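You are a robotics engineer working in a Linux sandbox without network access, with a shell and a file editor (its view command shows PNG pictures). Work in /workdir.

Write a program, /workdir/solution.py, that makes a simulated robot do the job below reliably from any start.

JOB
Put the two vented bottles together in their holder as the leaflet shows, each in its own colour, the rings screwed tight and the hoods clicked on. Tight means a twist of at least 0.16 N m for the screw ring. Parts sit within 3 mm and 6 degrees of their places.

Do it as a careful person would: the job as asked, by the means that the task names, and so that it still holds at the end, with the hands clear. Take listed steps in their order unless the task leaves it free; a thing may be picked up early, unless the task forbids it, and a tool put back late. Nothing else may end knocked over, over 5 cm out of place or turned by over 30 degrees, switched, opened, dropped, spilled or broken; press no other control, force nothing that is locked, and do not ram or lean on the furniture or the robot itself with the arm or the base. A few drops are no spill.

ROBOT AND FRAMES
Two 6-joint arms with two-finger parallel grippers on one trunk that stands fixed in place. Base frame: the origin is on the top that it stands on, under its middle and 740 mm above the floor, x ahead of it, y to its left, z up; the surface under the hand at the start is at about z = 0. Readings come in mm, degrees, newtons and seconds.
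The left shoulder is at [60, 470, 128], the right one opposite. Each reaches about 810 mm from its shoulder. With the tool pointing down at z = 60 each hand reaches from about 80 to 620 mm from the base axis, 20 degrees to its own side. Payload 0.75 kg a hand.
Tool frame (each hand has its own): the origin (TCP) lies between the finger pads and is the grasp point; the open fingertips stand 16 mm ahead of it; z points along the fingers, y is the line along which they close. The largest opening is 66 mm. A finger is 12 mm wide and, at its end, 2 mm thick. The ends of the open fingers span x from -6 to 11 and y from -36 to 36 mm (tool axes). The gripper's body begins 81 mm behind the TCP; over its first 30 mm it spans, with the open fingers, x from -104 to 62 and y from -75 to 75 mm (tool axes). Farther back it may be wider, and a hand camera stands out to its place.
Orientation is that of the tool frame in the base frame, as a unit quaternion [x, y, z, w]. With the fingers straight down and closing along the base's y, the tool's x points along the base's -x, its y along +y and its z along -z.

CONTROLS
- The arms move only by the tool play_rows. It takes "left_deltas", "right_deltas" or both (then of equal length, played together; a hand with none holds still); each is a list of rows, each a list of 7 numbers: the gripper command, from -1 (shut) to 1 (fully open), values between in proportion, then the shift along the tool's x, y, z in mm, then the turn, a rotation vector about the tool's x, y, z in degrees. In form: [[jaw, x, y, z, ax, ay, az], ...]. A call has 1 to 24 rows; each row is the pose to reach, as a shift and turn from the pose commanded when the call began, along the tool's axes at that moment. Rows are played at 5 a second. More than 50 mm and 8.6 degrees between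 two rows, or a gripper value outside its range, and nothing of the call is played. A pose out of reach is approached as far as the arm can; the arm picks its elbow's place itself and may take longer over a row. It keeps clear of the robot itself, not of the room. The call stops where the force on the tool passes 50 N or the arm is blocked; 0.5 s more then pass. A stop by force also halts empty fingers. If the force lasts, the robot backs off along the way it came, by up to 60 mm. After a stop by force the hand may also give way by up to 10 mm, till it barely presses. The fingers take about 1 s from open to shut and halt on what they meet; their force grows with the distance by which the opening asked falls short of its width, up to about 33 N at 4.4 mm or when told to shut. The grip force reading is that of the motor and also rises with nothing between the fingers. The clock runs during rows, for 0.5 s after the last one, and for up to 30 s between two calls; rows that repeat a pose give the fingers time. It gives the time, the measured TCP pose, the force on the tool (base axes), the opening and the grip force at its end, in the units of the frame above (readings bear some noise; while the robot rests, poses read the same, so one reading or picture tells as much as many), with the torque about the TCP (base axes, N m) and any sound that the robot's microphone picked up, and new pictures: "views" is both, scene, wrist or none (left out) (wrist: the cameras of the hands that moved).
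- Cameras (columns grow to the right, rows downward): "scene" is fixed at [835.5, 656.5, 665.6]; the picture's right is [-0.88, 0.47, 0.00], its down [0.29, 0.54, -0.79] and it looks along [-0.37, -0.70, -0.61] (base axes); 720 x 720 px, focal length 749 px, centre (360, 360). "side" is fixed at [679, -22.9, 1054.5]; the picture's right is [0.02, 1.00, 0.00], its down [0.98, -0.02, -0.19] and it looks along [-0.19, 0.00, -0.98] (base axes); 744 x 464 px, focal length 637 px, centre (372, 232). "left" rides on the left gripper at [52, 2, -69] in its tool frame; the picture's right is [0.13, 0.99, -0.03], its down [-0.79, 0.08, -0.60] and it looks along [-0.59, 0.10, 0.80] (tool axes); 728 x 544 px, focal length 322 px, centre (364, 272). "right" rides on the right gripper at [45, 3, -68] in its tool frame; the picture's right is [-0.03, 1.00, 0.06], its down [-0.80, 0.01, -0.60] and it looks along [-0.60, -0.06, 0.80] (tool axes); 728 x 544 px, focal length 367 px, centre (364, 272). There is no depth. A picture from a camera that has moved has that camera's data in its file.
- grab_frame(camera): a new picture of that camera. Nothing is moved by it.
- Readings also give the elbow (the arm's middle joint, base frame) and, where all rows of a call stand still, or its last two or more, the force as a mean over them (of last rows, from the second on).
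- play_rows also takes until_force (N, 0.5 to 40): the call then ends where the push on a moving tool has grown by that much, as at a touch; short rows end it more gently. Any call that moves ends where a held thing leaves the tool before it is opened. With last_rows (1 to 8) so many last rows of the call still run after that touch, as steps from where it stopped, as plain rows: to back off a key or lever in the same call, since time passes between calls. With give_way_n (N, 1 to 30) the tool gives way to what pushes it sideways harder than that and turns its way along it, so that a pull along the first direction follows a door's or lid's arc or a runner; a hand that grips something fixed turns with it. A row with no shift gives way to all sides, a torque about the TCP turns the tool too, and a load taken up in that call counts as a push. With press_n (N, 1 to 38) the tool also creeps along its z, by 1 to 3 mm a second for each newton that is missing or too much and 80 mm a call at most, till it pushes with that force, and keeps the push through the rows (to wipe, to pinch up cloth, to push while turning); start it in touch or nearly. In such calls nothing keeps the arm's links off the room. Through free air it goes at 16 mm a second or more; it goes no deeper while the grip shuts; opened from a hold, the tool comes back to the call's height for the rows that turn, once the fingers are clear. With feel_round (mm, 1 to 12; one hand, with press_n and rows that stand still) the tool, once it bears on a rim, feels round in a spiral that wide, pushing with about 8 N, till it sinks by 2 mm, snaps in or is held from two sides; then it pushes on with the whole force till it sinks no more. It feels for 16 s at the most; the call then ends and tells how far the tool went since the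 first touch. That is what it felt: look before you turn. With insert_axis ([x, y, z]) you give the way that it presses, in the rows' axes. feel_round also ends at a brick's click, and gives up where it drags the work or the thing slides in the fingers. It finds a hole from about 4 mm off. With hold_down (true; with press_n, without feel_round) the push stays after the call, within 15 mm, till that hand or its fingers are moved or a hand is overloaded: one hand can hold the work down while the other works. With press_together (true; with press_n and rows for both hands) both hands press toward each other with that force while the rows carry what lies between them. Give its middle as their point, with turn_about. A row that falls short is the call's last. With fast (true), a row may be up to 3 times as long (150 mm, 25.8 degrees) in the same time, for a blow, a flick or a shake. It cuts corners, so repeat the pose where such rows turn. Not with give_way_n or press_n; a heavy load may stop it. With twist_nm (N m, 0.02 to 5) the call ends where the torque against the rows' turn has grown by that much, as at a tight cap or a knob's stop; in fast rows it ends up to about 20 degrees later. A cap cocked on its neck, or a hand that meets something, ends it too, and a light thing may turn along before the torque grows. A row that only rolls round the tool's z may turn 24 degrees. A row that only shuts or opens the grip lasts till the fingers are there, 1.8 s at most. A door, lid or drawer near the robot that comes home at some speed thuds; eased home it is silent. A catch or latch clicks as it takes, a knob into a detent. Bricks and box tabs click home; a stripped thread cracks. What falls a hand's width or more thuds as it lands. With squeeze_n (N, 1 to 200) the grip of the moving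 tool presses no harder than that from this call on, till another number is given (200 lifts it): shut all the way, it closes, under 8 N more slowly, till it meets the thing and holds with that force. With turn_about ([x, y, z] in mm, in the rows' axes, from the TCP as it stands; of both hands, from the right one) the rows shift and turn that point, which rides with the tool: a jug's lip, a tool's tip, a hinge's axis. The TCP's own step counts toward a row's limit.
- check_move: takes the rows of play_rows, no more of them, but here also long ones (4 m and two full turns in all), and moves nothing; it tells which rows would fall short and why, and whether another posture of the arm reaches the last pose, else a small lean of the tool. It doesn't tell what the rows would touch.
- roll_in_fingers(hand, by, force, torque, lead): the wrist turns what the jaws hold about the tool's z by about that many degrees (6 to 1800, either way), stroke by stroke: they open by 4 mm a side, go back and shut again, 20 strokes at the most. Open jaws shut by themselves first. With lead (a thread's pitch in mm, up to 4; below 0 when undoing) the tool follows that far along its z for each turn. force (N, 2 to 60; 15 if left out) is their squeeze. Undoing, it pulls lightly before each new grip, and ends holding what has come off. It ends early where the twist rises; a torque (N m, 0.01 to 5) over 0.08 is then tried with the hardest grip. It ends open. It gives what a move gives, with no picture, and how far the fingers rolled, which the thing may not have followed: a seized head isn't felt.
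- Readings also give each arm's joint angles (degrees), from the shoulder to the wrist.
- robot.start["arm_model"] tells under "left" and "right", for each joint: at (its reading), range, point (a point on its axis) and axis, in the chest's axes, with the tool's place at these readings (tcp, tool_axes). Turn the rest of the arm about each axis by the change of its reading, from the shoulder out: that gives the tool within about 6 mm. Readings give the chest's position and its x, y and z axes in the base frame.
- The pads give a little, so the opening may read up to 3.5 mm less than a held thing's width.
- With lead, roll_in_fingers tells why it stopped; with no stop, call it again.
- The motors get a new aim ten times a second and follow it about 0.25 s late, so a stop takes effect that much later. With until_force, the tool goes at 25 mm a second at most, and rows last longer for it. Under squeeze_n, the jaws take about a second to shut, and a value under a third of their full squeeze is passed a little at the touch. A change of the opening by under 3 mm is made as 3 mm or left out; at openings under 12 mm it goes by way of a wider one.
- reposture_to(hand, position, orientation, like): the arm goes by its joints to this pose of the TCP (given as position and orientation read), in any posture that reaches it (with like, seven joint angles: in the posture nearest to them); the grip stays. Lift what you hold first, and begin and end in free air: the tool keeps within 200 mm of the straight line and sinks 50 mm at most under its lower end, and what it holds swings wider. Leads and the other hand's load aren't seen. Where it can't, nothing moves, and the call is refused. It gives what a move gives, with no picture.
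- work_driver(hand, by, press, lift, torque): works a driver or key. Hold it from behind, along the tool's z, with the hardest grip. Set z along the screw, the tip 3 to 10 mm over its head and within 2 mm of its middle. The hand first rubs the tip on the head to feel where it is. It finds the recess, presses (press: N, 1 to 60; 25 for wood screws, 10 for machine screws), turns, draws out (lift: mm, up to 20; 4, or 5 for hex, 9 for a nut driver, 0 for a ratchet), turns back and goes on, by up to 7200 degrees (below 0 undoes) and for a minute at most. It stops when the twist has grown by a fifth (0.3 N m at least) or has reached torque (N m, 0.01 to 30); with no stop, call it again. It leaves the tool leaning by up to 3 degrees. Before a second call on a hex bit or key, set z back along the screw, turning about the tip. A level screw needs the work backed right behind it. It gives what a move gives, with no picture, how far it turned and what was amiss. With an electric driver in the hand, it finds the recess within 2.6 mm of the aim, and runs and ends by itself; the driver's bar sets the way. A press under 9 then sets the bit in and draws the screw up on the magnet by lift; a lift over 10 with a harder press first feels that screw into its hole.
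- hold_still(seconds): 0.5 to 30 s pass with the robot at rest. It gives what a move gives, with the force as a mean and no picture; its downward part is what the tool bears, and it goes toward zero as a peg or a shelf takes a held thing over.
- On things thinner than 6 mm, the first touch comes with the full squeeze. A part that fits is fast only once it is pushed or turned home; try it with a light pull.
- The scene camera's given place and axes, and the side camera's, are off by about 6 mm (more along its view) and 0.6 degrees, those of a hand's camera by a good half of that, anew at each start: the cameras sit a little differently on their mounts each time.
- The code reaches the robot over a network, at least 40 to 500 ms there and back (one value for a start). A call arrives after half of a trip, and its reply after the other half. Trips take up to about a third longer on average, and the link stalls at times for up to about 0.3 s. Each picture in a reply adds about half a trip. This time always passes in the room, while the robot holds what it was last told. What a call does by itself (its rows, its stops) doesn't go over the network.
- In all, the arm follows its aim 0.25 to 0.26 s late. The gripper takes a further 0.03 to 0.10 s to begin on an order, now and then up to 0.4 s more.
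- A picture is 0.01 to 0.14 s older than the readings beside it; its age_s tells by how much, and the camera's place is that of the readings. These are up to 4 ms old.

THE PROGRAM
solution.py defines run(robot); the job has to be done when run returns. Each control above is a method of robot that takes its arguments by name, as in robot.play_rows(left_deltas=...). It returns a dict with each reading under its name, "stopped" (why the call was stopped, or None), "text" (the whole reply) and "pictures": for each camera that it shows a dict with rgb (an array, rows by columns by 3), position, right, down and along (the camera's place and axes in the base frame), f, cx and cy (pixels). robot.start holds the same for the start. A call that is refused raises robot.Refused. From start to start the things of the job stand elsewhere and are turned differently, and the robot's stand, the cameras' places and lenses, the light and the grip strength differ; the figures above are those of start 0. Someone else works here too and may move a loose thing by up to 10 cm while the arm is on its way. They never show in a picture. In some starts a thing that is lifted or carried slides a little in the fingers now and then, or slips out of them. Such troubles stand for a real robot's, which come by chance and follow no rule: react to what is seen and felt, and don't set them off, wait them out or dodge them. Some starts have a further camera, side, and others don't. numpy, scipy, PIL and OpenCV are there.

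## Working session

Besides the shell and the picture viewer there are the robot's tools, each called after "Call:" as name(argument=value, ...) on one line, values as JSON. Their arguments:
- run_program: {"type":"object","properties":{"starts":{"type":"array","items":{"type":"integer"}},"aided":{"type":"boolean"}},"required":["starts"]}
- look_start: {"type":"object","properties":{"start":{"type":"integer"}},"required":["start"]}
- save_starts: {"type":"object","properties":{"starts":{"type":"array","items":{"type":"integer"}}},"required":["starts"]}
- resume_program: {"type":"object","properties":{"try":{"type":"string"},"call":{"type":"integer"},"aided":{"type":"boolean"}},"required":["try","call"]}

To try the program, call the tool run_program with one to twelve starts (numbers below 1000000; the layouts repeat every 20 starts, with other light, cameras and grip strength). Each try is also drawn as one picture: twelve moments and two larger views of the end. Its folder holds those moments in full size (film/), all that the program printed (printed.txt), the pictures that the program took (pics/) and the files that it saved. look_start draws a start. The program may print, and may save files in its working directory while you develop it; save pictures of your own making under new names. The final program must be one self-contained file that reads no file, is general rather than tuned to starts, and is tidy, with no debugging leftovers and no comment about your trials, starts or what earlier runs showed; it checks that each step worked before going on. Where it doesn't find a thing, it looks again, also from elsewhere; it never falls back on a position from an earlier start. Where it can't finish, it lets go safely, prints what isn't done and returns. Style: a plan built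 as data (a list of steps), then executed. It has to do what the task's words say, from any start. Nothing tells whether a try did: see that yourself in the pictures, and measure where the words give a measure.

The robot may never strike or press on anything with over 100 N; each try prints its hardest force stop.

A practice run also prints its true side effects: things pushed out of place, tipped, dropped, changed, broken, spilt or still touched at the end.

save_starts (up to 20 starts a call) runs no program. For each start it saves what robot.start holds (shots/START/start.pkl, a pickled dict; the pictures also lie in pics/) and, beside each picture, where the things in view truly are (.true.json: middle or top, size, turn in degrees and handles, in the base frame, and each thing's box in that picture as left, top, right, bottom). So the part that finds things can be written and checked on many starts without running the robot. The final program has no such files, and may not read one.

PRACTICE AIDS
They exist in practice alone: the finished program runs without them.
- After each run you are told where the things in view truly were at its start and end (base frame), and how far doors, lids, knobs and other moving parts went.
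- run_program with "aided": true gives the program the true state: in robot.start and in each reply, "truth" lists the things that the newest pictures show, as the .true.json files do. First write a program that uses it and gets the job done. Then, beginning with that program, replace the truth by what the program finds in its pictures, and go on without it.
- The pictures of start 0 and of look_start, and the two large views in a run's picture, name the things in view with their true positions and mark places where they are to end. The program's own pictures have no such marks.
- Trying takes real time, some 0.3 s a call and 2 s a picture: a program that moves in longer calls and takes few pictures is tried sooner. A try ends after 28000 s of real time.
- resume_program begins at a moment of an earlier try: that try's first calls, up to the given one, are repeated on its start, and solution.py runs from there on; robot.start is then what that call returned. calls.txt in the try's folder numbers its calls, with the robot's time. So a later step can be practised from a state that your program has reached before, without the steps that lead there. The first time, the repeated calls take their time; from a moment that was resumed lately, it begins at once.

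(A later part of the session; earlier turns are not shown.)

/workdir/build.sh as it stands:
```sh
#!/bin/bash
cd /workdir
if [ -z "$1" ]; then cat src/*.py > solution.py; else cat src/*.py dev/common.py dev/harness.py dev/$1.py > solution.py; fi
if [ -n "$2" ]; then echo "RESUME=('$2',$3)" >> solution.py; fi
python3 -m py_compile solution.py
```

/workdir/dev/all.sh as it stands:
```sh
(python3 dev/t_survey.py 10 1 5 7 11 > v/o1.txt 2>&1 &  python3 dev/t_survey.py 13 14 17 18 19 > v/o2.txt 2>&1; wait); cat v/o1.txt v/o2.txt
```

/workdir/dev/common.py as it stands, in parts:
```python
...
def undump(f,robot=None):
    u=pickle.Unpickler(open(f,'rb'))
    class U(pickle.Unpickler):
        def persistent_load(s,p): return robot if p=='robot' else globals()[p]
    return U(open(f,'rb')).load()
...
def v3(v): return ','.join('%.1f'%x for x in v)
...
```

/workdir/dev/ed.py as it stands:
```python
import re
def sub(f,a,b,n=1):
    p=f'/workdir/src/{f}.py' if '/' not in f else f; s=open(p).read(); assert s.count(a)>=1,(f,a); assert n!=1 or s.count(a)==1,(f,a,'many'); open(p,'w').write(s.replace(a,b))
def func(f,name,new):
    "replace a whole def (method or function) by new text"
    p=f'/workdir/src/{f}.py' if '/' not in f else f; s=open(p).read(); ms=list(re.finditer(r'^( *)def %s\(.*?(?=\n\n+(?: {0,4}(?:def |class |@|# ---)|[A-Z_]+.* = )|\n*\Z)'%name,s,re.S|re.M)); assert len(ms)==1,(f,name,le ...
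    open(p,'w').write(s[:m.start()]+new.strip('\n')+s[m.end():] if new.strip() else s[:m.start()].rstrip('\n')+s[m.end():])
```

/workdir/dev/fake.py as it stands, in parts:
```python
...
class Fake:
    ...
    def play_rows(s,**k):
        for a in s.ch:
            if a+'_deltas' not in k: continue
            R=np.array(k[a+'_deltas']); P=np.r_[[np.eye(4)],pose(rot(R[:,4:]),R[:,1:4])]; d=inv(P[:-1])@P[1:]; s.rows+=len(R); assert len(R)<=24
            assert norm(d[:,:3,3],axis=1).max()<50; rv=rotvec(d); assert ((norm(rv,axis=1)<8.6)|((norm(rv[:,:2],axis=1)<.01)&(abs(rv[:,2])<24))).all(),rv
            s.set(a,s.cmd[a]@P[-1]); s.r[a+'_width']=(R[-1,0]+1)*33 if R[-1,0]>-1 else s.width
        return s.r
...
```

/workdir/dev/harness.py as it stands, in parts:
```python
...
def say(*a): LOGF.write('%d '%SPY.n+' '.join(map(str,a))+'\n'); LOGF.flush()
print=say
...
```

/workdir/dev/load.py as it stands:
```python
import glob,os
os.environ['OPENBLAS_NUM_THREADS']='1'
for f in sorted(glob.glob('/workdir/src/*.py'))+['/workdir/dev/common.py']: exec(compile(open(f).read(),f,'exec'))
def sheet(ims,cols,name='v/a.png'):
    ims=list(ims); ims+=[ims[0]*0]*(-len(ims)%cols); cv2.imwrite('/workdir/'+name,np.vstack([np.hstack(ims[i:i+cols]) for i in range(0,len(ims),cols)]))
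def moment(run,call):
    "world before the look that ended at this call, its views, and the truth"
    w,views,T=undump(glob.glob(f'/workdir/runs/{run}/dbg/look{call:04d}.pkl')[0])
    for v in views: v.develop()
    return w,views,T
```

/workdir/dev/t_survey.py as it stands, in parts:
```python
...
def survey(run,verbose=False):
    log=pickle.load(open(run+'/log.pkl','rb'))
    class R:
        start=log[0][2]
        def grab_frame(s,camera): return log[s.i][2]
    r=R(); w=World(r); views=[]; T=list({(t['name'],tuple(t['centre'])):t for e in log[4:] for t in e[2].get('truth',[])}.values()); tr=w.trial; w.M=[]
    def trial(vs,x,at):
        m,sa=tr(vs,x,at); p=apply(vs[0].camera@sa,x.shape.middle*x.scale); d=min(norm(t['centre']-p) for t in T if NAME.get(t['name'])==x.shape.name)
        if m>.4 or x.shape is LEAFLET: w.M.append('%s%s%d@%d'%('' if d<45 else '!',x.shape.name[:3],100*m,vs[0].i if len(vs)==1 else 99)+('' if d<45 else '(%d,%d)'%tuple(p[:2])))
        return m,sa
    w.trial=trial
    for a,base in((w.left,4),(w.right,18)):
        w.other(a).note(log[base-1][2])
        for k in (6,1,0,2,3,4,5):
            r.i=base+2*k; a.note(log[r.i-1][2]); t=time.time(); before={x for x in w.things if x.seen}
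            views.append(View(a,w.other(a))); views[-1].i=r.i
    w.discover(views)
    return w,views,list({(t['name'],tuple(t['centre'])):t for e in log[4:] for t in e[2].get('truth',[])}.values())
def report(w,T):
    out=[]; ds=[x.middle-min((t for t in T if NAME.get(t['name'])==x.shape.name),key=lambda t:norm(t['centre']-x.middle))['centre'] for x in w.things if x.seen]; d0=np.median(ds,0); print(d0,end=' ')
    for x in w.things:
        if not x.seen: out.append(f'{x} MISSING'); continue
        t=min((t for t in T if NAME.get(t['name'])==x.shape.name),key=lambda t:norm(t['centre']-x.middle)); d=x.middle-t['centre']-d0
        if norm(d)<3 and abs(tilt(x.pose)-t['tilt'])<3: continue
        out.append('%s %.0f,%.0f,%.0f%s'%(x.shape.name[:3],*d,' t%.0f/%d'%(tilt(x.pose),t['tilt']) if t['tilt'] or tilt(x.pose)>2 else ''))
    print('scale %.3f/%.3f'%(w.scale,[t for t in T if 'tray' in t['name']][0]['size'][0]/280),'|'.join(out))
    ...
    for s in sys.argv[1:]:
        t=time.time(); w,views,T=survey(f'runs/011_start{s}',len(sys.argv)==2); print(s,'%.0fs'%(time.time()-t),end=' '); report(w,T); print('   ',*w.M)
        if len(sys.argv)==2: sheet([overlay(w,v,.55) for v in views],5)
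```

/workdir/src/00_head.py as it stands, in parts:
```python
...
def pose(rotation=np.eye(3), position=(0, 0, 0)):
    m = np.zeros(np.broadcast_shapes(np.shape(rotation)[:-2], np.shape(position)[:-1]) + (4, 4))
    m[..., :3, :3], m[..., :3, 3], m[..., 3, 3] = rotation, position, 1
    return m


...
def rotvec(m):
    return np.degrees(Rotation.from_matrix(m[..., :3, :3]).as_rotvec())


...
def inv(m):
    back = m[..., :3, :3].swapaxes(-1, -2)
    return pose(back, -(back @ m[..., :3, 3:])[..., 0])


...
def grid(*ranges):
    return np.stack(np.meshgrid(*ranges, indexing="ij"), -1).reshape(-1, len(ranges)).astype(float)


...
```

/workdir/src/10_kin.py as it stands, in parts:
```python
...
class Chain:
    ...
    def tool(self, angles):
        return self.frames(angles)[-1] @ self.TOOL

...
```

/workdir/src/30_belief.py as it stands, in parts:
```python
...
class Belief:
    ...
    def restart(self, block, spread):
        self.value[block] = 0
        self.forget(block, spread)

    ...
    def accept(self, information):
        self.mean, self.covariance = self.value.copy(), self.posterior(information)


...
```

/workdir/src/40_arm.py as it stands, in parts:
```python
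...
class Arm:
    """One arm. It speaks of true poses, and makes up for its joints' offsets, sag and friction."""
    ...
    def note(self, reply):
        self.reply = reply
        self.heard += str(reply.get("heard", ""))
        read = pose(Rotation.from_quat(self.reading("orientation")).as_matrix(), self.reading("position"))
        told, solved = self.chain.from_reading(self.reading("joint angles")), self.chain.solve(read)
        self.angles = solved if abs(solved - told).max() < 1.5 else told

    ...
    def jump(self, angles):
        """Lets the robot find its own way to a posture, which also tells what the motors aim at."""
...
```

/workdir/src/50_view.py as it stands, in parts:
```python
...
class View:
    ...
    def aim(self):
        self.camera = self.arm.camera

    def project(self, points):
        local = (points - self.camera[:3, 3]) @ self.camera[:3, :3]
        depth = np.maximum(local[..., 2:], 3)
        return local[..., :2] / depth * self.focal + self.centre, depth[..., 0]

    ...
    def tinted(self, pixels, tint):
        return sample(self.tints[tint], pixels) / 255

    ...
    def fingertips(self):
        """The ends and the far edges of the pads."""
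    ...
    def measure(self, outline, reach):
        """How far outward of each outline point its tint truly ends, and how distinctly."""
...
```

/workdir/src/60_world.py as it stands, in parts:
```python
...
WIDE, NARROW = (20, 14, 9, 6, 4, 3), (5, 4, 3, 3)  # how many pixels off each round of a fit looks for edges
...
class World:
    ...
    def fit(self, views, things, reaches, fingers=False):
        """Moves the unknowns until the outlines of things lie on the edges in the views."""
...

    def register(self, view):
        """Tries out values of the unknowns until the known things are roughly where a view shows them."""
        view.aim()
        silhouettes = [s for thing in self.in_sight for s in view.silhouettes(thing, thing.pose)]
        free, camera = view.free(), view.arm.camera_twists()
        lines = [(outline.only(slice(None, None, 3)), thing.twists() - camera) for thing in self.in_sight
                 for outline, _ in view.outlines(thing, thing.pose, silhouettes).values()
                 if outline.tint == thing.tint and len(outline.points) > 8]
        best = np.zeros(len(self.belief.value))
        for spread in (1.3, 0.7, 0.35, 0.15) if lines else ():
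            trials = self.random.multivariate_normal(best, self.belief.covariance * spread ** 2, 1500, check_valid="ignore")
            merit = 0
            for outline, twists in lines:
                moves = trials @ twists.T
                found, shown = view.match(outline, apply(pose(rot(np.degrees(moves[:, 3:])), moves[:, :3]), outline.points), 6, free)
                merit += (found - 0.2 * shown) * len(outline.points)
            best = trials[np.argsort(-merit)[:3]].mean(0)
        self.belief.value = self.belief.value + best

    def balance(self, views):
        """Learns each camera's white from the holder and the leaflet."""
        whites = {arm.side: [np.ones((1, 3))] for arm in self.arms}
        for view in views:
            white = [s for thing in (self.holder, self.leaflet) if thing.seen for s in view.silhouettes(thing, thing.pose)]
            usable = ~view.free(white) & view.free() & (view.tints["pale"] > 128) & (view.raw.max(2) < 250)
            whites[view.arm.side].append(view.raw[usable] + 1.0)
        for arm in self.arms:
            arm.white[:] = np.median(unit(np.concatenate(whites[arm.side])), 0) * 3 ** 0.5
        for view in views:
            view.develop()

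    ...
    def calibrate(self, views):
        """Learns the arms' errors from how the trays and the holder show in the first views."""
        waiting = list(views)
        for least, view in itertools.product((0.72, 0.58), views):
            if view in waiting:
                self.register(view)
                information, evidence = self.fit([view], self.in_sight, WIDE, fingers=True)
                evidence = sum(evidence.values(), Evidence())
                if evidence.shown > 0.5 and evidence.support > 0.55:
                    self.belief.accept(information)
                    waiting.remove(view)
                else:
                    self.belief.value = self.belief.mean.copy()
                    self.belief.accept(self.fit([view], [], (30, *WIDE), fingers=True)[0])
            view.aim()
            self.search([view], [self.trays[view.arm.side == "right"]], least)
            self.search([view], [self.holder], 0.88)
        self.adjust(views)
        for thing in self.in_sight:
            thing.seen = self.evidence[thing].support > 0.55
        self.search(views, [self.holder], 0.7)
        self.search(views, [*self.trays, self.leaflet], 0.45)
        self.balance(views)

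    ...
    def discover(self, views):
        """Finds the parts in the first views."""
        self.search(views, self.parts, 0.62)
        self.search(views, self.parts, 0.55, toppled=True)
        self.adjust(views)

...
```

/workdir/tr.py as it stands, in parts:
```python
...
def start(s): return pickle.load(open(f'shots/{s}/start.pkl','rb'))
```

```bash
cd /workdir && cat runs/012_start0/my.txt | cut -c1-210 | head -230
```

```text
0 == find the parts and read the leaflet t=0 wall=0
30     trial tray 0.90 [419.0 305.0   1.0] t4 1
30     trial tray 0.44 [194.0 148.0   3.0] t0 1
30     trial tray 0.37 [422.0 233.0  -2.0] t3 1
30     trial holder 0.99 [388.0 -10.0   1.0] t0 1
30     trial holder 0.84 [227.0 155.0  -0.0] t0 1
30     trial holder 0.51 [222.0  33.0  -0.0] t0 1
30     trial holder 0.77 [389.0 -39.0   0.0] t0 1
30     trial tray 0.86 [ 448.0 -288.0   -4.0] t3 1
30     trial tray 0.50 [ 443.0 -237.0   -2.0] t3 1
30     trial tray 0.86 [ 448.0 -288.0   -4.0] t3 1
30   look l tra 4.4/0.89 [1.1,-0.5,2.4 t0/0] hol 9.5/0.96 [0.7,-3.7,2.2 t0/0] tra 4.2/0.83 [0.7,-7.3,2.5 t0/0]
30     trial leaflet 0.53 [185.0  53.0   2.0] t0 14
33   look l tra 0.6/0.67 [1.1,-1.0,3.6 t0/0]
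36   look l tra 0.8/0.77 [1.1,-1.1,3.6 t0/0] hol 0.4/0.99 [1.2,-3.4,3.4 t0/0] lea 0.1/1.00 [0.7,-1.3,3.1 t0/0]
39   look l tra 0.7/0.74 [1.1,-1.1,3.6 t0/0] hol 0.5/0.98 [1.3,-3.4,3.4 t0/0] lea 0.4/0.89 [0.8,-1.2,3.0 t0/0]
42   look r tra 0.6/0.79 [1.4,-5.7,3.9 t0/0] hol 1.0/0.96 [1.3,-3.4,3.6 t0/0]
45   look r tra 0.6/0.73 [1.4,-5.5,3.7 t0/0] hol 0.2/0.97 [1.3,-3.3,3.4 t0/0]
48   look r tra 0.6/0.75 [1.5,-5.4,3.6 t0/0]
48     trial blue vent 0.95 [394.0 268.0   7.0] t0 20
48     trial blue vent 0.93 [ 399.0 -289.0    5.0] t1 20
48     trial latex teat 0.84 [371.0 195.0   7.0] t0 20
48     trial latex teat 0.90 [ 417.0 -216.0    5.0] t1 20
48     trial orange bottle 0.74 [377.0 374.0   7.0] t0 20
48     trial orange hood 0.71 [470.0 373.0   7.0] t4 20
48     trial orange ring 0.83 [474.0 231.0   7.0] t1 20
48     trial orange ring 0.40 [472.0 373.0   7.0] t2 20
48     trial teal bottle 0.98 [ 432.0 -407.0    6.0] t0 20
48     trial teal hood 0.90 [ 482.0 -336.0    5.0] t2 20
48     trial teal ring 0.94 [ 491.0 -237.0    4.0] t2 20
48     trial teal ring 0.49 [ 483.0 -339.0    7.0] t3 20
48   look l ven 8.1/0.95 [1.9,-3.2,2.1 t0/0] tra 6.3/0.82 [1.6,-2.6,4.1 t0/0] bot 4.5/0.74 [2.0,-3.5,3.7 t0/0] tea 8.7/0.90 [1.8,-3.4,2.9 t0/0] hoo 6.2/0.70 [1.7,-3.6,2.6 t0/0] rin 10.0/0.84 [2.2,-3.8,2.3 t0/0]
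48 == put the right bottle in its place t=116 wall=203
50   look r hoo 0.7/0.92 [-0.1,-4.8,2.7 t0/0] tra 0.4/0.96 [0.4,-6.1,4.2 t0/0] ven 0.6/0.89 [0.8,-4.5,2.1 t0/0]
54   settle 4 [ 0.2  0.3  0.9  0.2 -0.1 -0.1]
55   look r hoo 0.4/0.84 [-0.1,-4.7,2.5 t0/0] tra 0.3/0.95 [0.5,-6.0,3.9 t0/0] ven 0.2/0.94 [0.8,-4.5,1.9 t0/0]
57   shut r 51.6 lean 0 [  9 -69  95   3  64  -3]
59   look r bot 1.0/1.00 [0.2,-5.3,1.7 t1/0] ven 0.2/0.92 [0.8,-4.5,1.8 t0/0]
64   look r bot 1.5/0.80 [0.6,-4.9,1.7 t0/0] hol 1.4/0.97 [1.3,-4.5,3.5 t0/0] lea 0.5/0.90 [0.9,-3.0,3.2 t0/0]
70   look r bot 1.5/0.77 [1.4,-4.8,2.3 t0/0] hol 1.4/0.97 [1.3,-4.5,3.6 t0/0] lea 0.5/0.91 [0.9,-3.0,3.2 t0/0]
75   settle 5 [-0.1 -0.3  0.6 -0.1  0.2 -0.1]
80   look r bot 1.0/0.88 [0.2,-4.9,2.3 t1/0] hol 1.6/0.99 [1.2,-4.9,3.5 t0/0] lea 0.5/0.93 [0.9,-2.9,3.2 t0/0]
80 teal bottle miss [-0.3  0.9 -0.5] 0.6695790690678959 Evidence(shown=1.0, found=np.float64(0.8810663796728051)) 
80 == put the left bottle in its place t=191 wall=300
83   look l bot 1.0/1.00 [1.1,-2.6,3.0 t0/0] hoo 0.5/0.75 [1.8,-3.6,2.0 t0/0] tra 0.5/0.84 [1.6,-2.6,3.5 t0/0]
86   look l bot 1.0/1.00 [1.1,-2.5,2.6 t0/0] tra 0.3/0.89 [1.5,-2.7,3.1 t0/0] ven 0.4/0.93 [2.0,-3.2,1.1 t0/0]
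89   shut l 51.3 lean 10 [-19 -82 113   5  49  -4]
91   look l bot 0.9/1.00 [1.7,-2.8,1.1 t0/0] tra 0.1/0.92 [1.5,-2.8,3.0 t0/0] ven 0.6/0.89 [2.0,-3.2,1.0 t0/0]
96   look l bot 1.5/1.00 [1.4,-4.4,1.6 t0/1] hol 1.5/0.89 [1.4,-5.0,2.9 t0/0] bot 1.0/0.90 [0.9,-4.9,1.5 t0/0]
101   settle 5 [-0.3  1.4 -2.5  0.3  0.1 -0.0]
104   look l bot 1.5/1.00 [2.3,-4.2,1.5 t0/0] hol 1.5/0.94 [1.5,-4.7,3.0 t0/0] bot 1.0/0.90 [1.1,-4.8,1.6 t0/0]
108   settle 4 [ 0.3 -0.0 -0.3 -0.1 -0.2 -0.2]
113   look l bot 2.0/0.96 [1.4,-4.1,1.8 t0/0] hol 1.6/0.96 [1.8,-4.3,2.9 t0/0] bot 1.7/0.93 [1.3,-4.6,1.5 t0/0]
113 orange bottle miss [ 0.6 -0.6 -0.4] 0.38366782112427394 Evidence(shown=2.0, found=np.float64(1.9267584818859336)) 
113 == put the right vent in its place t=241 wall=386
116   look r ven 1.0/0.96 [1.3,-4.6,0.9 t0/0] tra 0.6/0.65 [0.8,-6.1,3.0 t0/0] tea 1.0/0.95 [1.7,-5.4,2.2 t0/0]
118   look r ven 1.0/0.94 [1.4,-4.6,1.0 t0/0] tra 0.5/0.63 [0.8,-6.0,3.0 t0/0] tea 0.7/0.93 [1.8,-5.4,2.2 t0/0]
121   shut r 23.2 lean 10 [ 27 -75 100   3  55  -2]
123   look r ven 0.7/0.89 [1.6,-5.2,0.4 t0/0] tra 0.3/0.72 [0.7,-6.1,2.9 t0/0] tea 0.5/0.82 [1.8,-5.4,2.2 t0/0]
127   look r ven 1.6/0.74 [1.8,-4.1,0.5 t1/0] bot 1.0/0.86 [1.4,-4.6,1.5 t0/0] hol 1.3/0.94 [1.8,-4.4,2.8 t0/0]
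132   look r bot 1.8/0.67 [1.3,-4.7,1.5 t0/0] ven 1.0/0.73 [3.2,-2.5,0.1 t2/0] hol 1.4/0.96 [1.8,-4.4,2.8 t0/0]
139   look r bot 1.8/0.58 [1.4,-5.0,1.5 t0/0] ven 1.6/0.80 [1.7,-4.1,1.0 t2/0] hol 1.6/0.99 [1.7,-5.3,2.8 t0/0]
139 blue vent miss [ 1.0 -0.6 -0.1] 1.5165736561607301 Evidence(shown=1.6013888888888888, found=np.float64(1.2739889294559572)) 
139 == put the left vent in its place t=283 wall=449
142   look l ven 1.0/0.95 [2.7,-3.0,0.9 t0/0] tra 0.6/0.82 [2.0,-2.6,2.9 t0/0] tea 1.0/0.92 [2.3,-3.3,1.8 t0/0]
144   look l ven 1.0/0.91 [2.8,-2.9,1.0 t0/0] tra 0.5/0.83 [2.0,-2.6,2.9 t0/0] tea 1.0/0.83 [2.3,-3.3,1.8 t0/0]
147   shut l 23.8 lean 10 [-33 -73  98   5  55  -6]
149   look l ven 0.8/0.94 [3.0,-3.3,0.3 t0/1] tra 0.5/0.75 [1.9,-2.6,2.9 t0/0] tea 1.0/0.81 [2.2,-3.3,1.8 t0/0]
153   look l ven 1.1/0.81 [1.8,-3.8,0.3 t1/1] bot 1.9/0.78 [1.2,-4.9,1.2 t1/0] hol 1.4/0.92 [1.8,-4.7,2.7 t0/0]
159   look l ven 1.0/0.70 [3.2,-5.4,0.3 t2/1] bot 1.8/0.94 [1.3,-4.7,1.2 t1/0] hol 1.5/0.94 [1.9,-4.6,2.7 t0/0]
163   settle 4 [ 0.3 -0.2 -1.0  0.1 -0.2 -0.2]
168   look l bot 1.8/0.86 [1.7,-4.4,1.2 t1/0] ven 1.6/0.83 [1.9,-4.3,0.7 t1/0] hol 1.7/0.96 [2.0,-3.9,2.7 t0/0]
168 blue vent miss [ 0.2 -0.1 -0.1] 1.0535495216435085 Evidence(shown=1.5535823637477035, found=np.float64(1.2873311512501493)) 
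168 == put the right teat in its place t=329 wall=523
172   look r tea 1.0/0.97 [2.2,-5.7,1.9 t0/0] rin 0.9/0.95 [1.7,-4.8,1.2 t1/0] tra 0.3/0.85 [1.1,-5.7,2.7 t0/0]
175   look r tea 1.0/0.98 [1.7,-6.0,1.7 t0/0] rin 0.9/0.90 [1.6,-4.8,1.1 t1/0] tra 0.3/0.83 [1.0,-5.7,2.7 t0/0]
178   shut r 30.2 lean 10 [ 36 -59  93  -2  47  21]
180   look r tea 0.8/0.62 [3.2,-5.3,-2.0 t4/0] rin 0.3/0.88 [1.6,-4.9,1.1 t1/0] tra 0.2/0.91 [0.9,-4.7,2.7 t0/0]
184   look r tea 1.4/0.41 [3.4,-2.6,-2.4 t2/4] bot 0.7/0.84 [1.9,-4.4,1.1 t0/0] ven 1.0/0.75 [1.8,-3.7,0.4 t1/0]
188   settle 4 [ 0.5 -0.2  0.2 -0.1 -0.2 -0.3]
191   look r bot 1.4/0.76 [1.8,-4.6,1.1 t0/0] ven 0.8/0.67 [1.8,-3.8,0.4 t1/0] tea 1.4/0.46 [4.2,-2.9,-2.9 t1/6]
196   settle 5 [-0.5 -1.7 -1.6 -0.4  0.1  0.1]
201   look r bot 1.8/0.84 [0.8,-5.1,1.1 t0/0] tea 2.0/0.83 [1.0,-5.3,1.1 t1/0] hol 1.4/0.99 [1.6,-4.7,2.6 t0/0]
201 latex teat miss [ 0.6 -0.5  0.4] 0.4678394499458457 Evidence(shown=2.0, found=np.float64(1.6610781230368319)) 
201 == put the left teat in its place t=377 wall=593
205   look l LOST tea 1.0/0.00 [9.1,-55.4,1.5 t0/0] tra 0.4/0.77 [1.8,-2.6,2.7 t0/0] rin 0.4/0.84 [2.4,-3.8,0.8 t1/0]
205     trial latex teat 0.98 [364.0 244.0   5.0] t1 1
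205 TROUBLE the latex teat has moved
206 == put the left teat in its place t=389 wall=605
208   look l tea 0.8/0.92 [1.8,-4.0,1.0 t0/0] tra 0.4/0.73 [1.8,-2.6,2.7 t0/0] rin 0.5/0.93 [2.4,-3.8,0.8 t1/0]
210   look l tea 0.8/0.91 [2.0,-3.7,0.7 t0/0] tra 0.3/0.71 [1.7,-2.6,2.7 t0/0] rin 0.2/0.99 [2.4,-3.8,0.8 t1/0]
213   shut l 29.6 lean 10 [-35 -67 105  -5  45  45]
215   look l tea 0.6/0.65 [3.2,-4.4,-2.1 t4/0] tra 0.2/0.74 [1.7,-2.6,2.8 t0/0] rin 0.5/0.80 [1.4,-3.8,0.8 t1/0]
219   look l tea 1.3/0.42 [2.0,-4.5,-0.1 t2/4] bot 1.6/0.92 [1.6,-4.6,1.1 t0/0] hol 1.5/0.93 [1.5,-4.8,2.7 t0/0]
224   settle 5 [ 0.3 -0.9  0.7 -0.1 -0.1  0.1]
227   look l bot 1.6/0.93 [1.6,-4.5,1.1 t0/0] tea 1.4/0.55 [2.2,-3.5,0.5 t1/2] hol 1.5/0.94 [1.5,-4.7,2.7 t0/0]
232   settle 5 [ 0.2  0.8 -1.9  0.2 -0.1  0.1]
237   look l bot 1.6/0.87 [1.8,-4.0,1.2 t0/0] tea 2.0/0.90 [1.2,-4.2,1.1 t1/0] hol 1.6/0.96 [1.6,-4.0,2.7 t0/0]
237 latex teat miss [-0.4 -0.8  0.3] 0.9745749125653363 Evidence(shown=2.0, found=np.float64(1.8025878974435803)) 
237 == put the right ring in its place t=430 wall=671
241   look r rin 1.0/0.95 [1.7,-5.6,1.1 t1/0] tra 0.3/0.91 [0.9,-4.6,2.6 t0/0]
243   look r rin 1.0/0.94 [1.8,-5.5,1.1 t1/0] tra 0.2/0.76 [1.4,-2.5,2.8 t0/0]
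247   settle 4 [-0.7  0.2 -0.2  0.1  0.2  0.2]
248   shut r 51.6 lean 11 [ 25 -50  79  11  53 -37]
250   look r rin 0.9/0.83 [1.8,-4.9,-0.4 t1/0]
254   look r bot 0.5/0.78 [1.0,-4.6,1.1 t0/0] rin 1.4/0.75 [1.5,-4.3,-0.5 t1/2] tea 1.5/0.90 [1.2,-4.7,0.7 t0/0]
259   settle 5 [-0.4 -0.1 -1.4 -0.1  0.2  0.1]
262   look r rin 1.1/0.75 [2.1,-4.2,-0.6 t1/2] tea 0.8/0.75 [1.2,-4.8,0.7 t0/0] bot 1.5/0.68 [1.0,-4.7,1.1 t0/0]
269   look r rin 2.0/0.71 [1.0,-3.8,0.1 t2/0] bot 1.5/0.58 [1.2,-3.7,1.1 t0/0] hol 1.5/0.98 [1.3,-3.9,2.6 t0/0]
269 teal ring miss [-0.2  0.3 -1.2] 2.2933142665060737 Evidence(shown=1.9610389610389611, found=np.float64(1.3869358379521919)) 
269 == screw the right ring tight t=474 wall=738
272   look r rin 1.0/0.71 [2.0,-3.1,0.3 t2/0] hol 0.3/0.98 [2.4,-3.4,2.6 t0/0] tea 0.3/0.83 [2.3,-4.5,0.8 t1/0]
275   look r rin 1.0/0.65 [2.5,-3.5,0.7 t1/0] hol 0.3/0.99 [3.1,-3.8,2.7 t0/0] bot 0.4/1.00 [3.4,-4.9,1.1 t1/0]
280   settle 5 [ 0.2 -0.2  0.3  0.1  0.0  0.0]
281   shut r 51.3 lean 1 [  49  -40   40    3   92 -160]
282   shut r 51.0 lean 1 [  49  -40   40    3   92 -160]
288 twists [0.1, 0.09, 0.06, 0.08, 0.09] 122.15999490989654
292   look r rin 1.0/0.66 [4.0,-3.8,1.2 t2/0] hol 0.3/1.00 [3.6,-3.8,2.7 t0/0] bot 0.4/1.00 [4.0,-4.9,1.1 t1/0]
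294   shut r 51.0 lean 0 [  49  -40   40    3   90 -160]
300 twists [0.09, 0.08, 0.11, 0.08, 0.05] 121.81683212777597
304   look r rin 1.0/0.66 [3.6,-3.3,1.2 t2/0] hol 0.3/1.00 [3.6,-3.6,2.7 t0/0] bot 0.4/1.00 [4.0,-4.7,1.2 t1/0]
309   settle 5 [ 0.4 -1.2 -1.7 -0.3 -0.0 -0.2]
310   shut r 51.3 lean 0 [  49  -40   40    3   90 -160]
318 twists [0.1, 0.22, 0.21, 0.4, 0.38, 0.38] 117.98248723975911
323   look r rin 1.9/0.69 [1.2,-4.1,0.5 t2/0] bot 0.5/0.80 [1.0,-4.7,1.4 t1/0] hol 1.2/0.98 [1.2,-5.4,2.7 t0/0]
323 ring at [ 0.2 -0.1 -6.0] Evidence(shown=1.948051948051948, found=np.float64(1.343060119294201))
323 == put the left ring in its place t=558 wall=902
327   look l rin 1.0/0.90 [0.3,-3.6,0.8 t1/0] tra 0.4/0.83 [1.5,-2.7,2.8 t0/0] hol 0.2/0.87 [1.3,-5.5,2.7 t0/0]
329   look l rin 1.0/0.88 [0.3,-3.4,0.8 t1/0] tra 0.3/0.79 [1.4,-2.7,2.7 t0/0]
331   shut l 51.6 lean 11 [-30 -52  82  -3  51  34]
333   look l rin 0.9/0.86 [1.0,-4.0,-1.0 t2/0]
337   look l rin 1.0/0.76 [1.8,-5.0,0.5 t1/1] bot 1.7/0.73 [1.7,-5.5,1.1 t1/0] tea 1.5/0.93 [1.2,-5.4,0.8 t0/0]
341   settle 4 [ 0.1 -0.1  0.9 -0.3 -0.1 -0.1]
344   look l rin 1.3/0.77 [1.6,-4.3,-0.3 t1/1] bot 1.7/0.87 [1.7,-5.3,1.1 t1/0] tea 0.8/0.81 [1.3,-5.3,0.8 t0/0]
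351   look l rin 2.0/0.66 [1.7,-3.8,0.6 t2/0] bot 1.7/0.84 [1.7,-3.9,1.1 t1/0] hol 1.5/0.93 [1.3,-4.7,2.7 t0/0]
351 orange ring miss [ 0.3 -0.4 -0.7] 2.1523437566985915 Evidence(shown=2.0, found=np.float64(1.3246907578345382)) 
351 == screw the left ring tight t=599 wall=956
354   look l LOST bot 1.0/0.00 [1.7,-2.5,1.2 t1/0] rin 1.0/0.78 [1.4,-2.3,0.7 t2/0] hol 0.4/1.00 [1.7,-3.1,2.7 t0/0]
357   look l rin 1.0/0.77 [1.5,-3.1,0.9 t2/0] hol 0.3/1.00 [1.9,-3.4,2.7 t0/0] lea 0.4/0.89 [1.0,-3.1,2.3 t0/0]
359   shut l 51.3 lean 1 [ -52  -39   39    3   90 -161]
360   shut l 51.0 lean 1 [ -52  -39   39    3   89 -161]
366 twists [0.09, 0.11, 0.09, 0.1, 0.07] 119.50703361255532
370   look l rin 1.0/0.72 [1.7,-3.6,0.8 t2/0] hol 0.3/1.00 [2.3,-3.6,2.8 t0/0] lea 0.3/0.89 [1.0,-3.1,2.3 t0/0]
373   shut l 51.3 lean 0 [ -52  -38   37    4   91 -161]
379 twists [0.1, 0.07, 0.07, 0.1, 0.08] 119.93476080206942
383   look l rin 1.0/0.71 [1.3,-3.9,1.0 t2/0] hol 0.3/1.00 [2.3,-3.6,2.8 t0/0] lea 0.3/0.87 [1.0,-3.1,2.3 t0/0]
385   shut l 50.8 lean 0 [ -52  -38   37    4   91 -161]
393 twists [0.07, 0.22, 0.21, 0.25, 0.33, 0.31] 119.39269251792315
398   look l rin 2.0/0.73 [1.0,-4.9,1.0 t1/0] hol 1.7/0.93 [1.5,-3.8,2.7 t0/0] rin 2.0/0.67 [1.1,-3.9,-0.0 t1/0]
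398 ring at [ 0.6  0.1 -5.5] Evidence(shown=2.0, found=np.float64(1.4515784792570516))
398 == put the right hood in its place t=674 wall=1187
401   look r hoo 1.0/0.89 [-0.3,-4.3,1.0 t1/0] tra 0.2/0.99 [0.6,-4.5,2.6 t0/0]
403   look r hoo 1.0/0.88 [-0.5,-4.3,1.0 t1/0] tra 0.2/1.00 [0.6,-4.4,2.6 t0/0]
405   shut r 48.7 lean 9 [ 18 -58  91   0  49  19]
407   look r hoo 0.8/0.78 [-0.6,-3.9,1.7 t1/0] tra 0.1/0.99 [0.6,-4.4,2.6 t0/0]
411   look r hoo 1.1/0.52 [1.9,-3.4,1.0 t4/2] rin 1.5/0.59 [1.0,-4.0,-0.1 t1/0] bot 0.5/0.77 [0.7,-4.2,1.4 t0/0]
416   settle 5 [-0.6  0.4 -0.3  0.1  0.2 -0.1]
419   look r hoo 0.8/0.71 [2.4,-3.4,0.9 t2/2] bot 1.5/0.72 [0.7,-4.1,1.4 t0/0] rin 0.6/0.81 [0.9,-4.0,-0.1 t1/0]
424   settle 5 [-0.0  0.5  0.5  0.1 -0.2  0.1]
427    # play_rows ['heard: snap'] None
432   look r bot 1.4/0.72 [0.3,-5.1,1.4 t1/0] rin 0.5/0.77 [0.9,-4.6,-0.1 t0/0] hoo 1.0/0.63 [1.9,-3.4,0.7 t2/0]
432 teal hood miss [ 1.2  0.6 -0.7] 1.4426809280552984 Evidence(shown=1.0151515151515151, found=np.float64(0.6402226337014674)) snap
432 == put the left hood in its place t=726 wall=1293
435   look l hoo 1.0/0.69 [1.2,-2.4,1.4 t1/0] tra 0.2/0.98 [1.3,-2.5,2.8 t0/0]
438   look l hoo 1.0/0.64 [1.2,-2.6,1.4 t1/0] tra 0.2/0.93 [1.3,-2.5,2.8 t0/0]
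440   shut l 48.4 lean 9 [-14 -61  95   1  48  21]
442   look l hoo 0.8/0.66 [0.2,-1.8,2.5 t2/0] tra 0.1/0.90 [1.3,-2.5,2.8 t0/0]
447   look l hoo 0.9/0.78 [1.4,-4.2,0.4 t3/1] rin 1.4/0.66 [0.8,-4.7,0.5 t2/0] hol 1.4/0.95 [1.3,-3.7,2.7 t0/0]
451   settle 4 [ 0.0 -0.1 -0.1 -0.1  0.0  0.1]
454   look l hoo 0.7/0.61 [1.9,-4.2,1.9 t0/3] rin 0.5/0.84 [0.9,-4.5,0.5 t2/0] hol 1.4/0.95 [1.3,-3.5,2.7 t0/0]
459   settle 5 [ 0.7  0.2  0.8 -0.1 -0.1 -0.1]
464    # play_rows ['heard: snap'] None
469   look l rin 0.4/0.95 [1.5,-3.5,0.5 t2/0] hoo 1.1/0.71 [1.7,-3.6,2.7 t1/0] hol 1.4/0.97 [1.2,-3.7,2.7 t0/0]
469 orange hood miss [ 1.4 -0.1  1.4] 0.6899194265564367 Evidence(shown=1.0952380952380953, found=np.float64(0.7806238376025527)) snap
469 END t=780 wall=1417 cpu=85 mem=365
```

View /workdir/runs/012_start0/film.png

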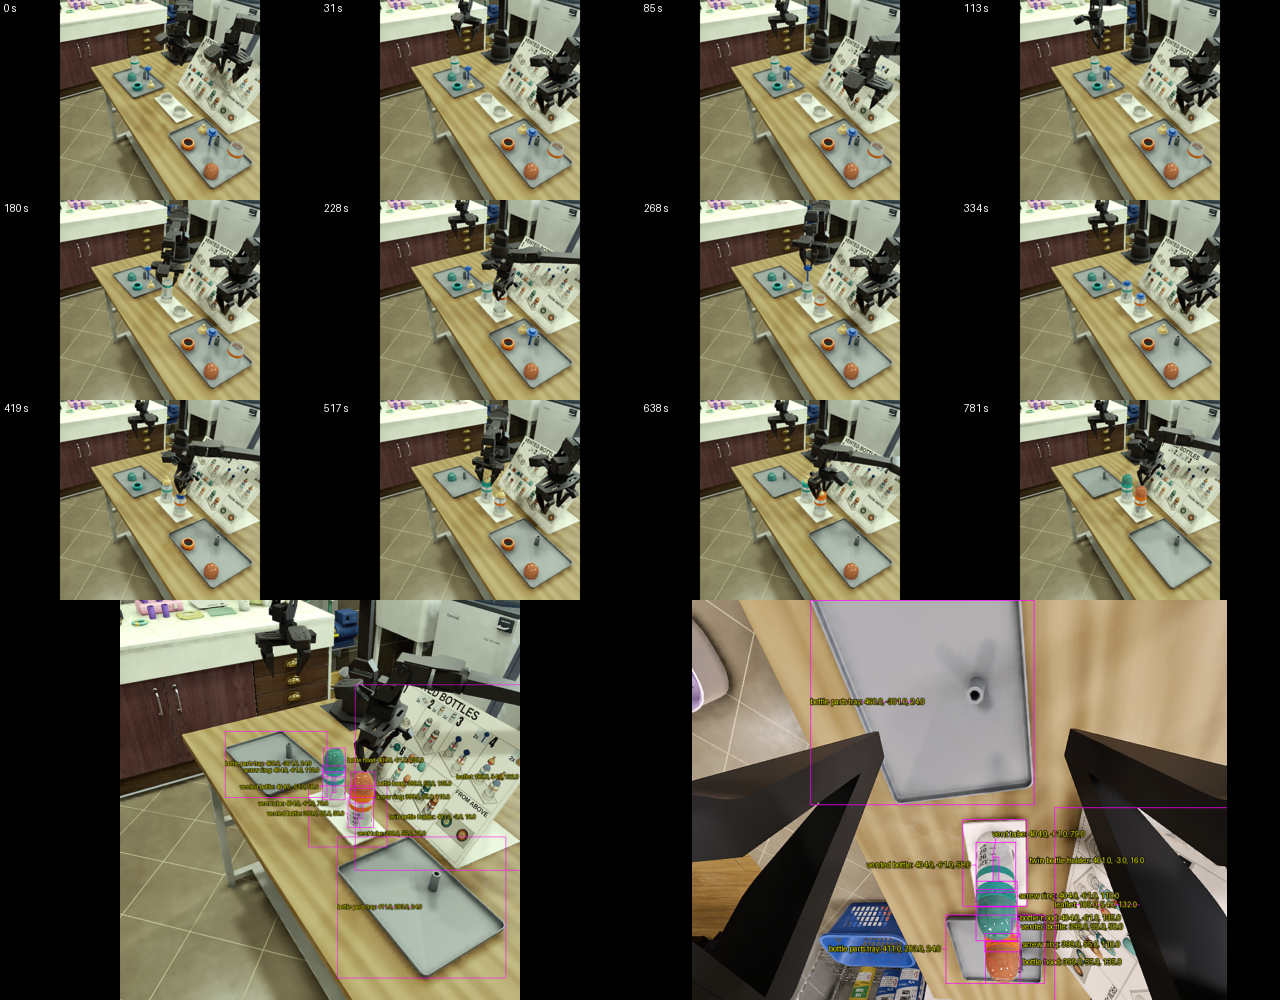

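```bash
cd /workdir && cp -r src old/src_ctx4 && cat > /tmp/e.py <<'EOF'
import sys; sys.path.insert(0,'/workdir/dev')
from ed import *
sub('60_world','''    def register(self, view):''','''    def sight_in(self, views):
        """Tries out places of one hand's camera until the fingers are where its views show them."""
        shifts, merit = grid(*[np.arange(-12, 13)] * 3), 0
        for view in views:
            outline = view.fingertips()
            pixels, _ = view.project(outline.points - (shifts @ view.arm.pose[:3, :3].T)[:, None])
            inside, outside = (view.tinted(pixels + off * outline.normals, "dark") for off in (-4, 4))
            merit += (inside - outside).sum(1)
        self.belief.value[views[0].arm.block[12:15]] += shifts[np.argmax(merit)]
        self.belief.accept(self.fit(views, [], NARROW, fingers=True)[0])

    def register(self, view):''')
sub('60_world','''        waiting = list(views)
''','''        for arm in self.arms:
            self.sight_in([view for view in views if view.arm.side == arm.side])
        waiting = list(views)
''')
sub('60_world','''self.fit([view], self.in_sight, WIDE, fingers=True)''','''self.fit([view], self.in_sight, WIDE)''')
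sub('60_world','''                    self.belief.accept(self.fit([view], [], (30, *WIDE), fingers=True)[0])
''','')
sub('/workdir/dev/t_survey.py','    w.discover(views)','    w.calibrate(views); w.discover(views)')
sub('/workdir/dev/t_survey.py','(6,1,0,2,3,4,5)','range(7)')
sub('/workdir/dev/t_survey.py',"report(w,T); print('   ',*w.M)","report(w,T); print('   cam',*[(v3(w.belief.value[v.arm.block[12:15]]),'%.2f'%np.mean(abs(v.measure(v.fingertips(),4)[0])<1.5)) for v in (views[0],views[7])],*[m for m in w.M if m[0]=='!' and int(m[4:6])>55])")
EOF
python3 /tmp/e.py && time bash dev/all.sh
```

```text
10 111s [-4.8  0.4  4.1] scale 0.973/0.979 
   cam ('-4.2,-0.9,-0.8', '1.00') ('2.2,-2.5,-3.8', '1.00') !hol61@4(253,116) !hol58@4(268,50) !hol79@8(283,-107)
1 83s [ 2.7 -8.1  4.2] scale 0.924/0.932 tra 3,2,0|tra -3,-2,-0|hoo -4,-1,0|orange bottle MISSING|ven 3,2,-0|hoo 3,-1,-1
   cam ('-0.2,-1.6,0.0', '1.00') ('2.8,-5.9,-2.7', '0.97') !hol64@4(196,1)
5 75s [6.4 3.0 3.9] scale 0.948/0.957 teal bottle MISSING
   cam ('-4.0,1.5,0.5', '1.00') ('-3.0,-3.6,1.2', '1.00') !tra61@18(258,-108)
7 72s [-8.2  0.4  4.2] scale 0.938/0.946 teal bottle MISSING
   cam ('4.7,-3.4,1.3', '0.90') ('0.1,-0.9,-2.5', '1.00')
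11 71s [1.3 0.7 3.1] scale 0.957/0.961 tra -1,3,0|bot -1,3,-1|hoo -1,3,-0
   cam ('-0.5,0.6,0.5', '1.00') ('-2.7,-1.4,1.5', '1.00')
13 68s [ 2.5 -5.2  3.6] scale 0.999/1.004 
   cam ('0.4,0.9,-2.2', '1.00') ('-1.3,-1.2,1.4', '1.00') !hol80@6(299,69) !hol60@8(293,-62) !lea57@99(226,-94)
14 70s [-2.5 -4.1  4.3] scale 0.997/1.007 tra -3,-1,1|bot -4,1,-0|hoo -4,1,1|hoo 3,-2,0
   cam ('4.8,-3.8,3.8', '0.91') ('-3.4,-0.3,2.9', '0.97') !tra74@4(274,93) !tra68@18(271,-64)
17 45s [-0.4  4.0  6.4] scale 0.934/0.943 
   cam ('1.1,-3.9,2.4', '1.00') ('0.4,2.0,-3.3', '0.93') !tra68@4(216,151)
18 66s [-7.1  2.1  4.5] scale 1.026/1.029 tra 3,-1,1|bot 4,-1,1
   cam ('0.7,0.6,-2.0', '0.97') ('-3.4,-2.1,0.7', '1.00') !hol80@4(230,160)
19 67s [ 4.3 -2.4  2.1] scale 1.011/1.011 tra -1,-3,0|ven -1,-4,-0|rin -0,-3,-1|hoo -1,-4,-0
   cam ('-2.7,2.1,5.1', '1.00') ('1.5,-0.2,-5.7', '1.00') !tra57@18(182,-178)
real	6m52.230s
user	11m52.275s
sys	0m2.049s
```

```bash
cd /workdir && cat > /tmp/t.py <<'EOF'
import sys; sys.path.insert(0,'/workdir/dev')
from load import *
for run in ('012_start3','012_start19','012_start0'):
    w,views,T=moment(run,30)
    for a in w.arms:
        old=w.belief.value[a.block[12:15]].copy(); w.belief.restart(a.block,Arm.SPREAD); vs=[v for v in views if v.arm.side==a.side]
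        for v in vs: v.aim()
        t=time.time(); w.sight_in(vs); print(run,a.side,old,w.belief.value[a.block[12:15]],np.mean([abs(v.measure(v.fingertips(),4)[0])<1.5 for v in vs]),time.time()-t)
EOF
python3 /tmp/t.py; cat runs/012_start3/my.txt | cut -c1-200 | tail -22; tail -8 runs/012_start19/my.txt | cut -c1-200
```

```text
012_start3 left [ 0.3 -0.7 -2.1] [ 0.4  0.1 -2.2] 0.9926108374384236 0.5903897285461426
012_start3 right [0.0 0.0 0.0] [-1.9 -3.3  6.3] 1.0 0.5391983985900879
012_start19 left [-2.7  2.2  5.1] [-2.9  2.3  4.9] 0.9901477832512315 0.49062299728393555
012_start19 right [0.0 0.0 0.0] [ 1.3 -0.3 -5.8] 1.0 0.5124516487121582
012_start0 left [ 3.7 -4.9 -5.7] [ 3.2 -4.2 -6.1] 1.0 0.495253324508667
012_start0 right [0.0 0.0 0.0] [ 0.2 -3.3 -4.2] 0.9975369458128078 0.49375462532043457
48 == bring the holder within reach t=123 wall=244
51   look r hol 0.8/0.94 [-7.7,-0.6,0.9 t0/0] tra 0.2/0.83 [-8.1,1.6,0.5 t0/0]
53   look r hol 0.8/0.96 [-7.9,-0.2,0.7 t0/0] tra 0.1/0.79 [-8.0,1.7,0.3 t0/0]
56   shut r 3.8 lean 10 [ 54 -45  68 -10  55  32]
63   look r lea 0.4/0.85 [-9.8,2.2,-0.5 t0/0] tea 1.0/0.93 [-8.6,1.1,-0.8 t0/0] rin 1.0/0.92 [-7.9,1.8,-1.6 t0/0]
66   look r lea 0.2/0.85 [-9.9,2.4,-0.8 t0/0] tea 1.0/0.93 [-8.6,1.3,-1.0 t0/0] rin 1.0/0.89 [-7.9,1.9,-1.8 t0/0]
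69   look r lea 0.2/0.80 [-9.7,2.4,-0.5 t0/0] tea 0.2/0.97 [-8.5,1.3,-0.8 t0/0] tea 0.2/0.00 [-9.6,1.2,-0.5 t0/0]
69     trial holder 0.95 [365.0  -0.0   1.0] t0 3
69     trial holder 0.58 [ 672.0 -130.0   -0.0] t0 3
69     trial holder 0.38 [394.0 217.0  -0.0] t0 3
69     trial holder 0.57 [360.0  80.0  -0.0] t0 3
69 == put the right bottle in its place t=199 wall=324
73   look l bot 1.0/1.00 [-6.2,2.5,-0.8 t0/0] hoo 0.4/0.80 [-7.6,0.9,-0.8 t0/0] tra 0.7/0.68 [-7.5,1.7,0.2 t0/0]
75   look l bot 1.0/0.99 [-6.0,2.1,-0.9 t0/0] hoo 0.2/0.72 [-7.4,0.8,-0.9 t0/0] tra 0.4/0.61 [-7.3,1.6,0.0 t0/0]
77   shut l 48.3 lean 20 [-24 -78 111  -3  36   5]
79   look l bot 0.7/1.00 [-5.9,1.7,-1.6 t1/0] tra 0.3/0.62 [-7.3,1.6,-0.2 t0/0] ven 0.2/0.24 [-4.4,0.8,-1.5 t85/87]
84   look l bot 1.5/0.99 [-8.5,1.7,-2.5 t1/0] hol 1.2/0.78 [-8.6,-0.6,-0.2 t0/0] lea 0.6/0.85 [-9.0,2.7,-1.2 t0/0]
89   look l bot 1.5/1.00 [-8.4,1.4,-2.0 t0/1] hol 1.2/0.79 [-8.4,-0.7,-0.3 t0/0] lea 0.6/0.82 [-8.9,2.7,-1.3 t0/0]
94   settle 5 [ 2.5 -4.1  3.1 -0.6 -0.3  0.3]
96    # play_rows ["left hand out of reach, approached as far as the arm can: row 1 (row 1: the arm can't take that pose from this posture; short by 0.0 mm and 4.0 degrees)"] None
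96 TROUBLE the left arm stopped: out of reach
96 END t=247 wall=399 cpu=103 mem=390
130 orange bottle miss [ 0.8 -1.4 -0.4] 1.448586322350274 Evidence(shown=2.0, found=np.float64(1.8952854671280277)) 
130 == put the right vent in its place t=279 wall=448
133   look r ven 1.0/1.00 [4.0,-3.0,2.0 t0/0] tra 0.8/0.87 [3.0,-3.0,3.0 t0/0] tea 1.0/0.87 [4.3,-2.6,2.7 t0/0]
135   look r ven 1.0/1.00 [4.1,-3.0,1.9 t0/0] tra 0.7/0.88 [2.9,-3.0,2.9 t0/0] tea 0.7/0.98 [4.2,-2.6,2.6 t0/0]
139   shut r 22.9 lean 1 [ 14 -73  98   1  65   0]
141   look r ven 0.7/1.00 [5.2,-1.8,-0.3 t1/1] tra 0.6/0.92 [2.9,-3.0,2.9 t0/0] tea 1.0/0.97 [4.3,-2.6,2.6 t0/0]
141 TROUBLE no clear way for the right arm
141 END t=296 wall=468 cpu=97 mem=370
```

```bash
cd /workdir && cat > /tmp/t.py <<'EOF'
import sys; sys.path.insert(0,'/workdir/dev')
from load import *
w,views,T=moment('012_start3',89); a=w.left
print(a.angles,a.aim,a.chain.low,a.chain.high,a.low,a.high,a.trim,a.offsets)
print(a.reply['text'])
EOF
python3 /tmp/t.py; sed -n 88,100p runs/012_start3/calls.txt | cut -c1-400
```

```text
[-59.2 -37.1  40.7   1.0  65.3  -5.4] [-58.8 -37.6  40.8   0.7  65.0  -5.6] [-175.0 -182.8   -9.1 -175.0 -105.1 -175.0] [175.0  -8.8 166.9 175.0 125.9 175.0] [-150.0 -150.0   12.0 -170.0   10.0 -171.0] [150.0 -12.8 155.0 170.0 121.9 171.0] [[-0.1 -0.1 -0.0  0.2 -0.1 -0.2]
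 [ 0.2  0.1  0.4  0.0 -0.1  0.1]] [-0.6 -0.1  0.4  0.5  0.2  2.4]
t: 235.4
left_position: [377.5, -56.4, 107.1]
left_orientation: [0.447, 0.875, -0.092, 0.158]
left_wrist_force: [1.5, -1.3, 1.6]
left_ft_torque: [0.09, 0.06, -0.08]
left_width: 48.3
left_grasp_force: 17.2
left_joint angles: [59.1, 41.6, 0.0, 52.1, -0.7, 65.3, 5.1]
left_elbow: [185.0, 261.0, 313.1]
right_position: [400.4, -328.9, 250.2]
right_orientation: [-0.676, 0.737, -0.002, 0.003]
right_wrist_force: [5.2, 3.1, 3.0]
right_ft_torque: [0.03, 0.11, -0.1]
right_width: 65.7
right_grasp_force: 0.1
right_joint angles: [22.6, 1.7, 0.0, 83.8, -0.2, 94.2, -62.6]
right_elbow: [123.0, -444.0, 426.0]
left joints allow a turn about the tool's z of: [180.0, -170.0]
chest position: [-0.1, 0.1, 128.2]
chest axes: [[1.0, 0.0, 0.0], [0.0, 1.0, 0.0], [0.0, 0.0, 1.0]]
88 235.6 s grab_frame
89 235.9 s grab_frame
90 237.5 s play_rows
91 238.6 s play_rows
92 239.7 s play_rows
93 240.8 s play_rows
94 241.9 s play_rows
95 245.1 s play_rows
96 247.2 s play_rows
```

```bash
cd /workdir && cat > dev/e11.py <<'EOF'
def experiment(robot):
    say(robot.start['text'])
    for row in ([1,0,0,0,0,0,0],[-1,0,0,0,0,0,0],[-1,0,0,1,0,0,0],[-1,0,0,-5,0,0,0],[-1,0,0,10,0,0,0],[-1,0,0,30,0,0,0],[-1,-10,0,0,0,0,0],[-1,-20,0,0,0,0,0],[-1,-30,0,0,0,0,0],[-1,-40,0,0,0,0,0],[-1,-50,0,0,0,0,0]):
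        say(row); robot.check_move(left_deltas=[row])
    for row in ([-1,0,0,0,0,0,0],[-1,0,0,-40,0,0,0]):
        r=robot.play_rows(left_deltas=[row]); say(r['left_joint angles'],r['left_position'])
    a=undump('/workdir/runs/012_start3/dbg/look0089.pkl',robot)[0].left; a.note(r)
    a.jump(np.array([-40.,-60,60,0,80,0]))
    for q in ([-40,-45,40,0,70,0],[-40,-40,30,0,70,0],[-40,-35,25,0,70,0],[-40,-35,20,0,70,0],[-40,-33,15,0,70,0],[-40,-30,10,0,70,0],[-40,-20,25,0,30,0],[-40,-15,25,0,15,0],[-40,-45,60,0,8,0],[-40,-45,60,60,12,0],[-40,-45,60,120,30,0],[-40,-45,60,165,30,0],[-40,-55,60,0,120,0],[-40,-55,60,0,80,168],[-40,-110,150,0,40,0]):
        st=inv(a.chain.tool(a.aim))@a.chain.tool(np.linspace(a.aim,np.array(q,float),20)[1:]); say(q)
        robot.check_move(left_deltas=np.c_[-np.ones(19),st[:,:3,3],rotvec(st)].tolist())
EOF
./build.sh e11
```

```text
(no output)
```

Call:
resume_program(try="012_start3", call=95, aided=true)

```text
start 3: the program ran to its end; ended at 254 s after 29 calls; force stops 0; side effects: vb bottle teal is still touched; picture: runs/016_start3/film.png
truly, at the start (base frame, mm): twin bottle holder middle [409.0, -42.0, 14.0], turned 86.0 degrees; vented bottle middle [410.0, 309.0, 49.0], turned 126.0 degrees; vent tube middle [397.0, -361.0, 43.0], turned -53.0 degrees; latex teat middle [398.0, -269.0, 22.0], turned 30.0 degrees; vented bottle middle [418.0, -458.0, 49.0], turned -17.0 degrees; vent tube middle [554.0, 360.0, 17.0], turned -150.0 degrees; latex teat middle [409.0, 159.0, 22.0], turned 93.0 degrees; screw ring middle [469.0, 227.0, 13.0], turned -85.0 degrees; bottle hood middle [490.0, 305.0, 22.0], turned -172.0 degrees; screw ring middle [479.0, -296.0, 13.0], turned 22.0 degrees; bottle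 hood middle [483.0, -403.0, 22.0], turned 176.0 degrees; leaflet middle [194.0, -55.0, 132.0], turned 90.0 degrees; bottle parts tray middle [456.0, 243.0, 22.0], turned 84.0 degrees; bottle parts tray middle [458.0, -352.0, 22.0], turned 98.0 degrees
truly, at the end (base frame, mm): twin bottle holder middle [373.0, 8.0, 14.0], turned 92.0 degrees; vented bottle middle [435.0, 160.0, 168.0], turned 111.0 degrees; vent tube middle [397.0, -361.0, 43.0], turned -53.0 degrees; latex teat middle [398.0, -269.0, 22.0], turned 30.0 degrees; vented bottle middle [418.0, -458.0, 49.0], turned -17.0 degrees; vent tube middle [552.0, 359.0, 17.0], turned -152.0 degrees; latex teat middle [409.0, 159.0, 22.0], turned 93.0 degrees; screw ring middle [469.0, 227.0, 13.0], turned -85.0 degrees; bottle hood middle [490.0, 305.0, 22.0], turned -172.0 degrees; screw ring middle [479.0, -296.0, 13.0], turned 22.0 degrees; bottle hood middle [483.0, -403.0, 22.0], turned 176.0 degrees; bottle parts tray middle [456.0, 243.0, 22.0], turned 84.0 degrees; bottle parts tray middle [458.0, -352.0, 22.0], turned 98.0 degrees; leaflet middle [194.0, -55.0, 132.0], turned 90.0 degrees
```

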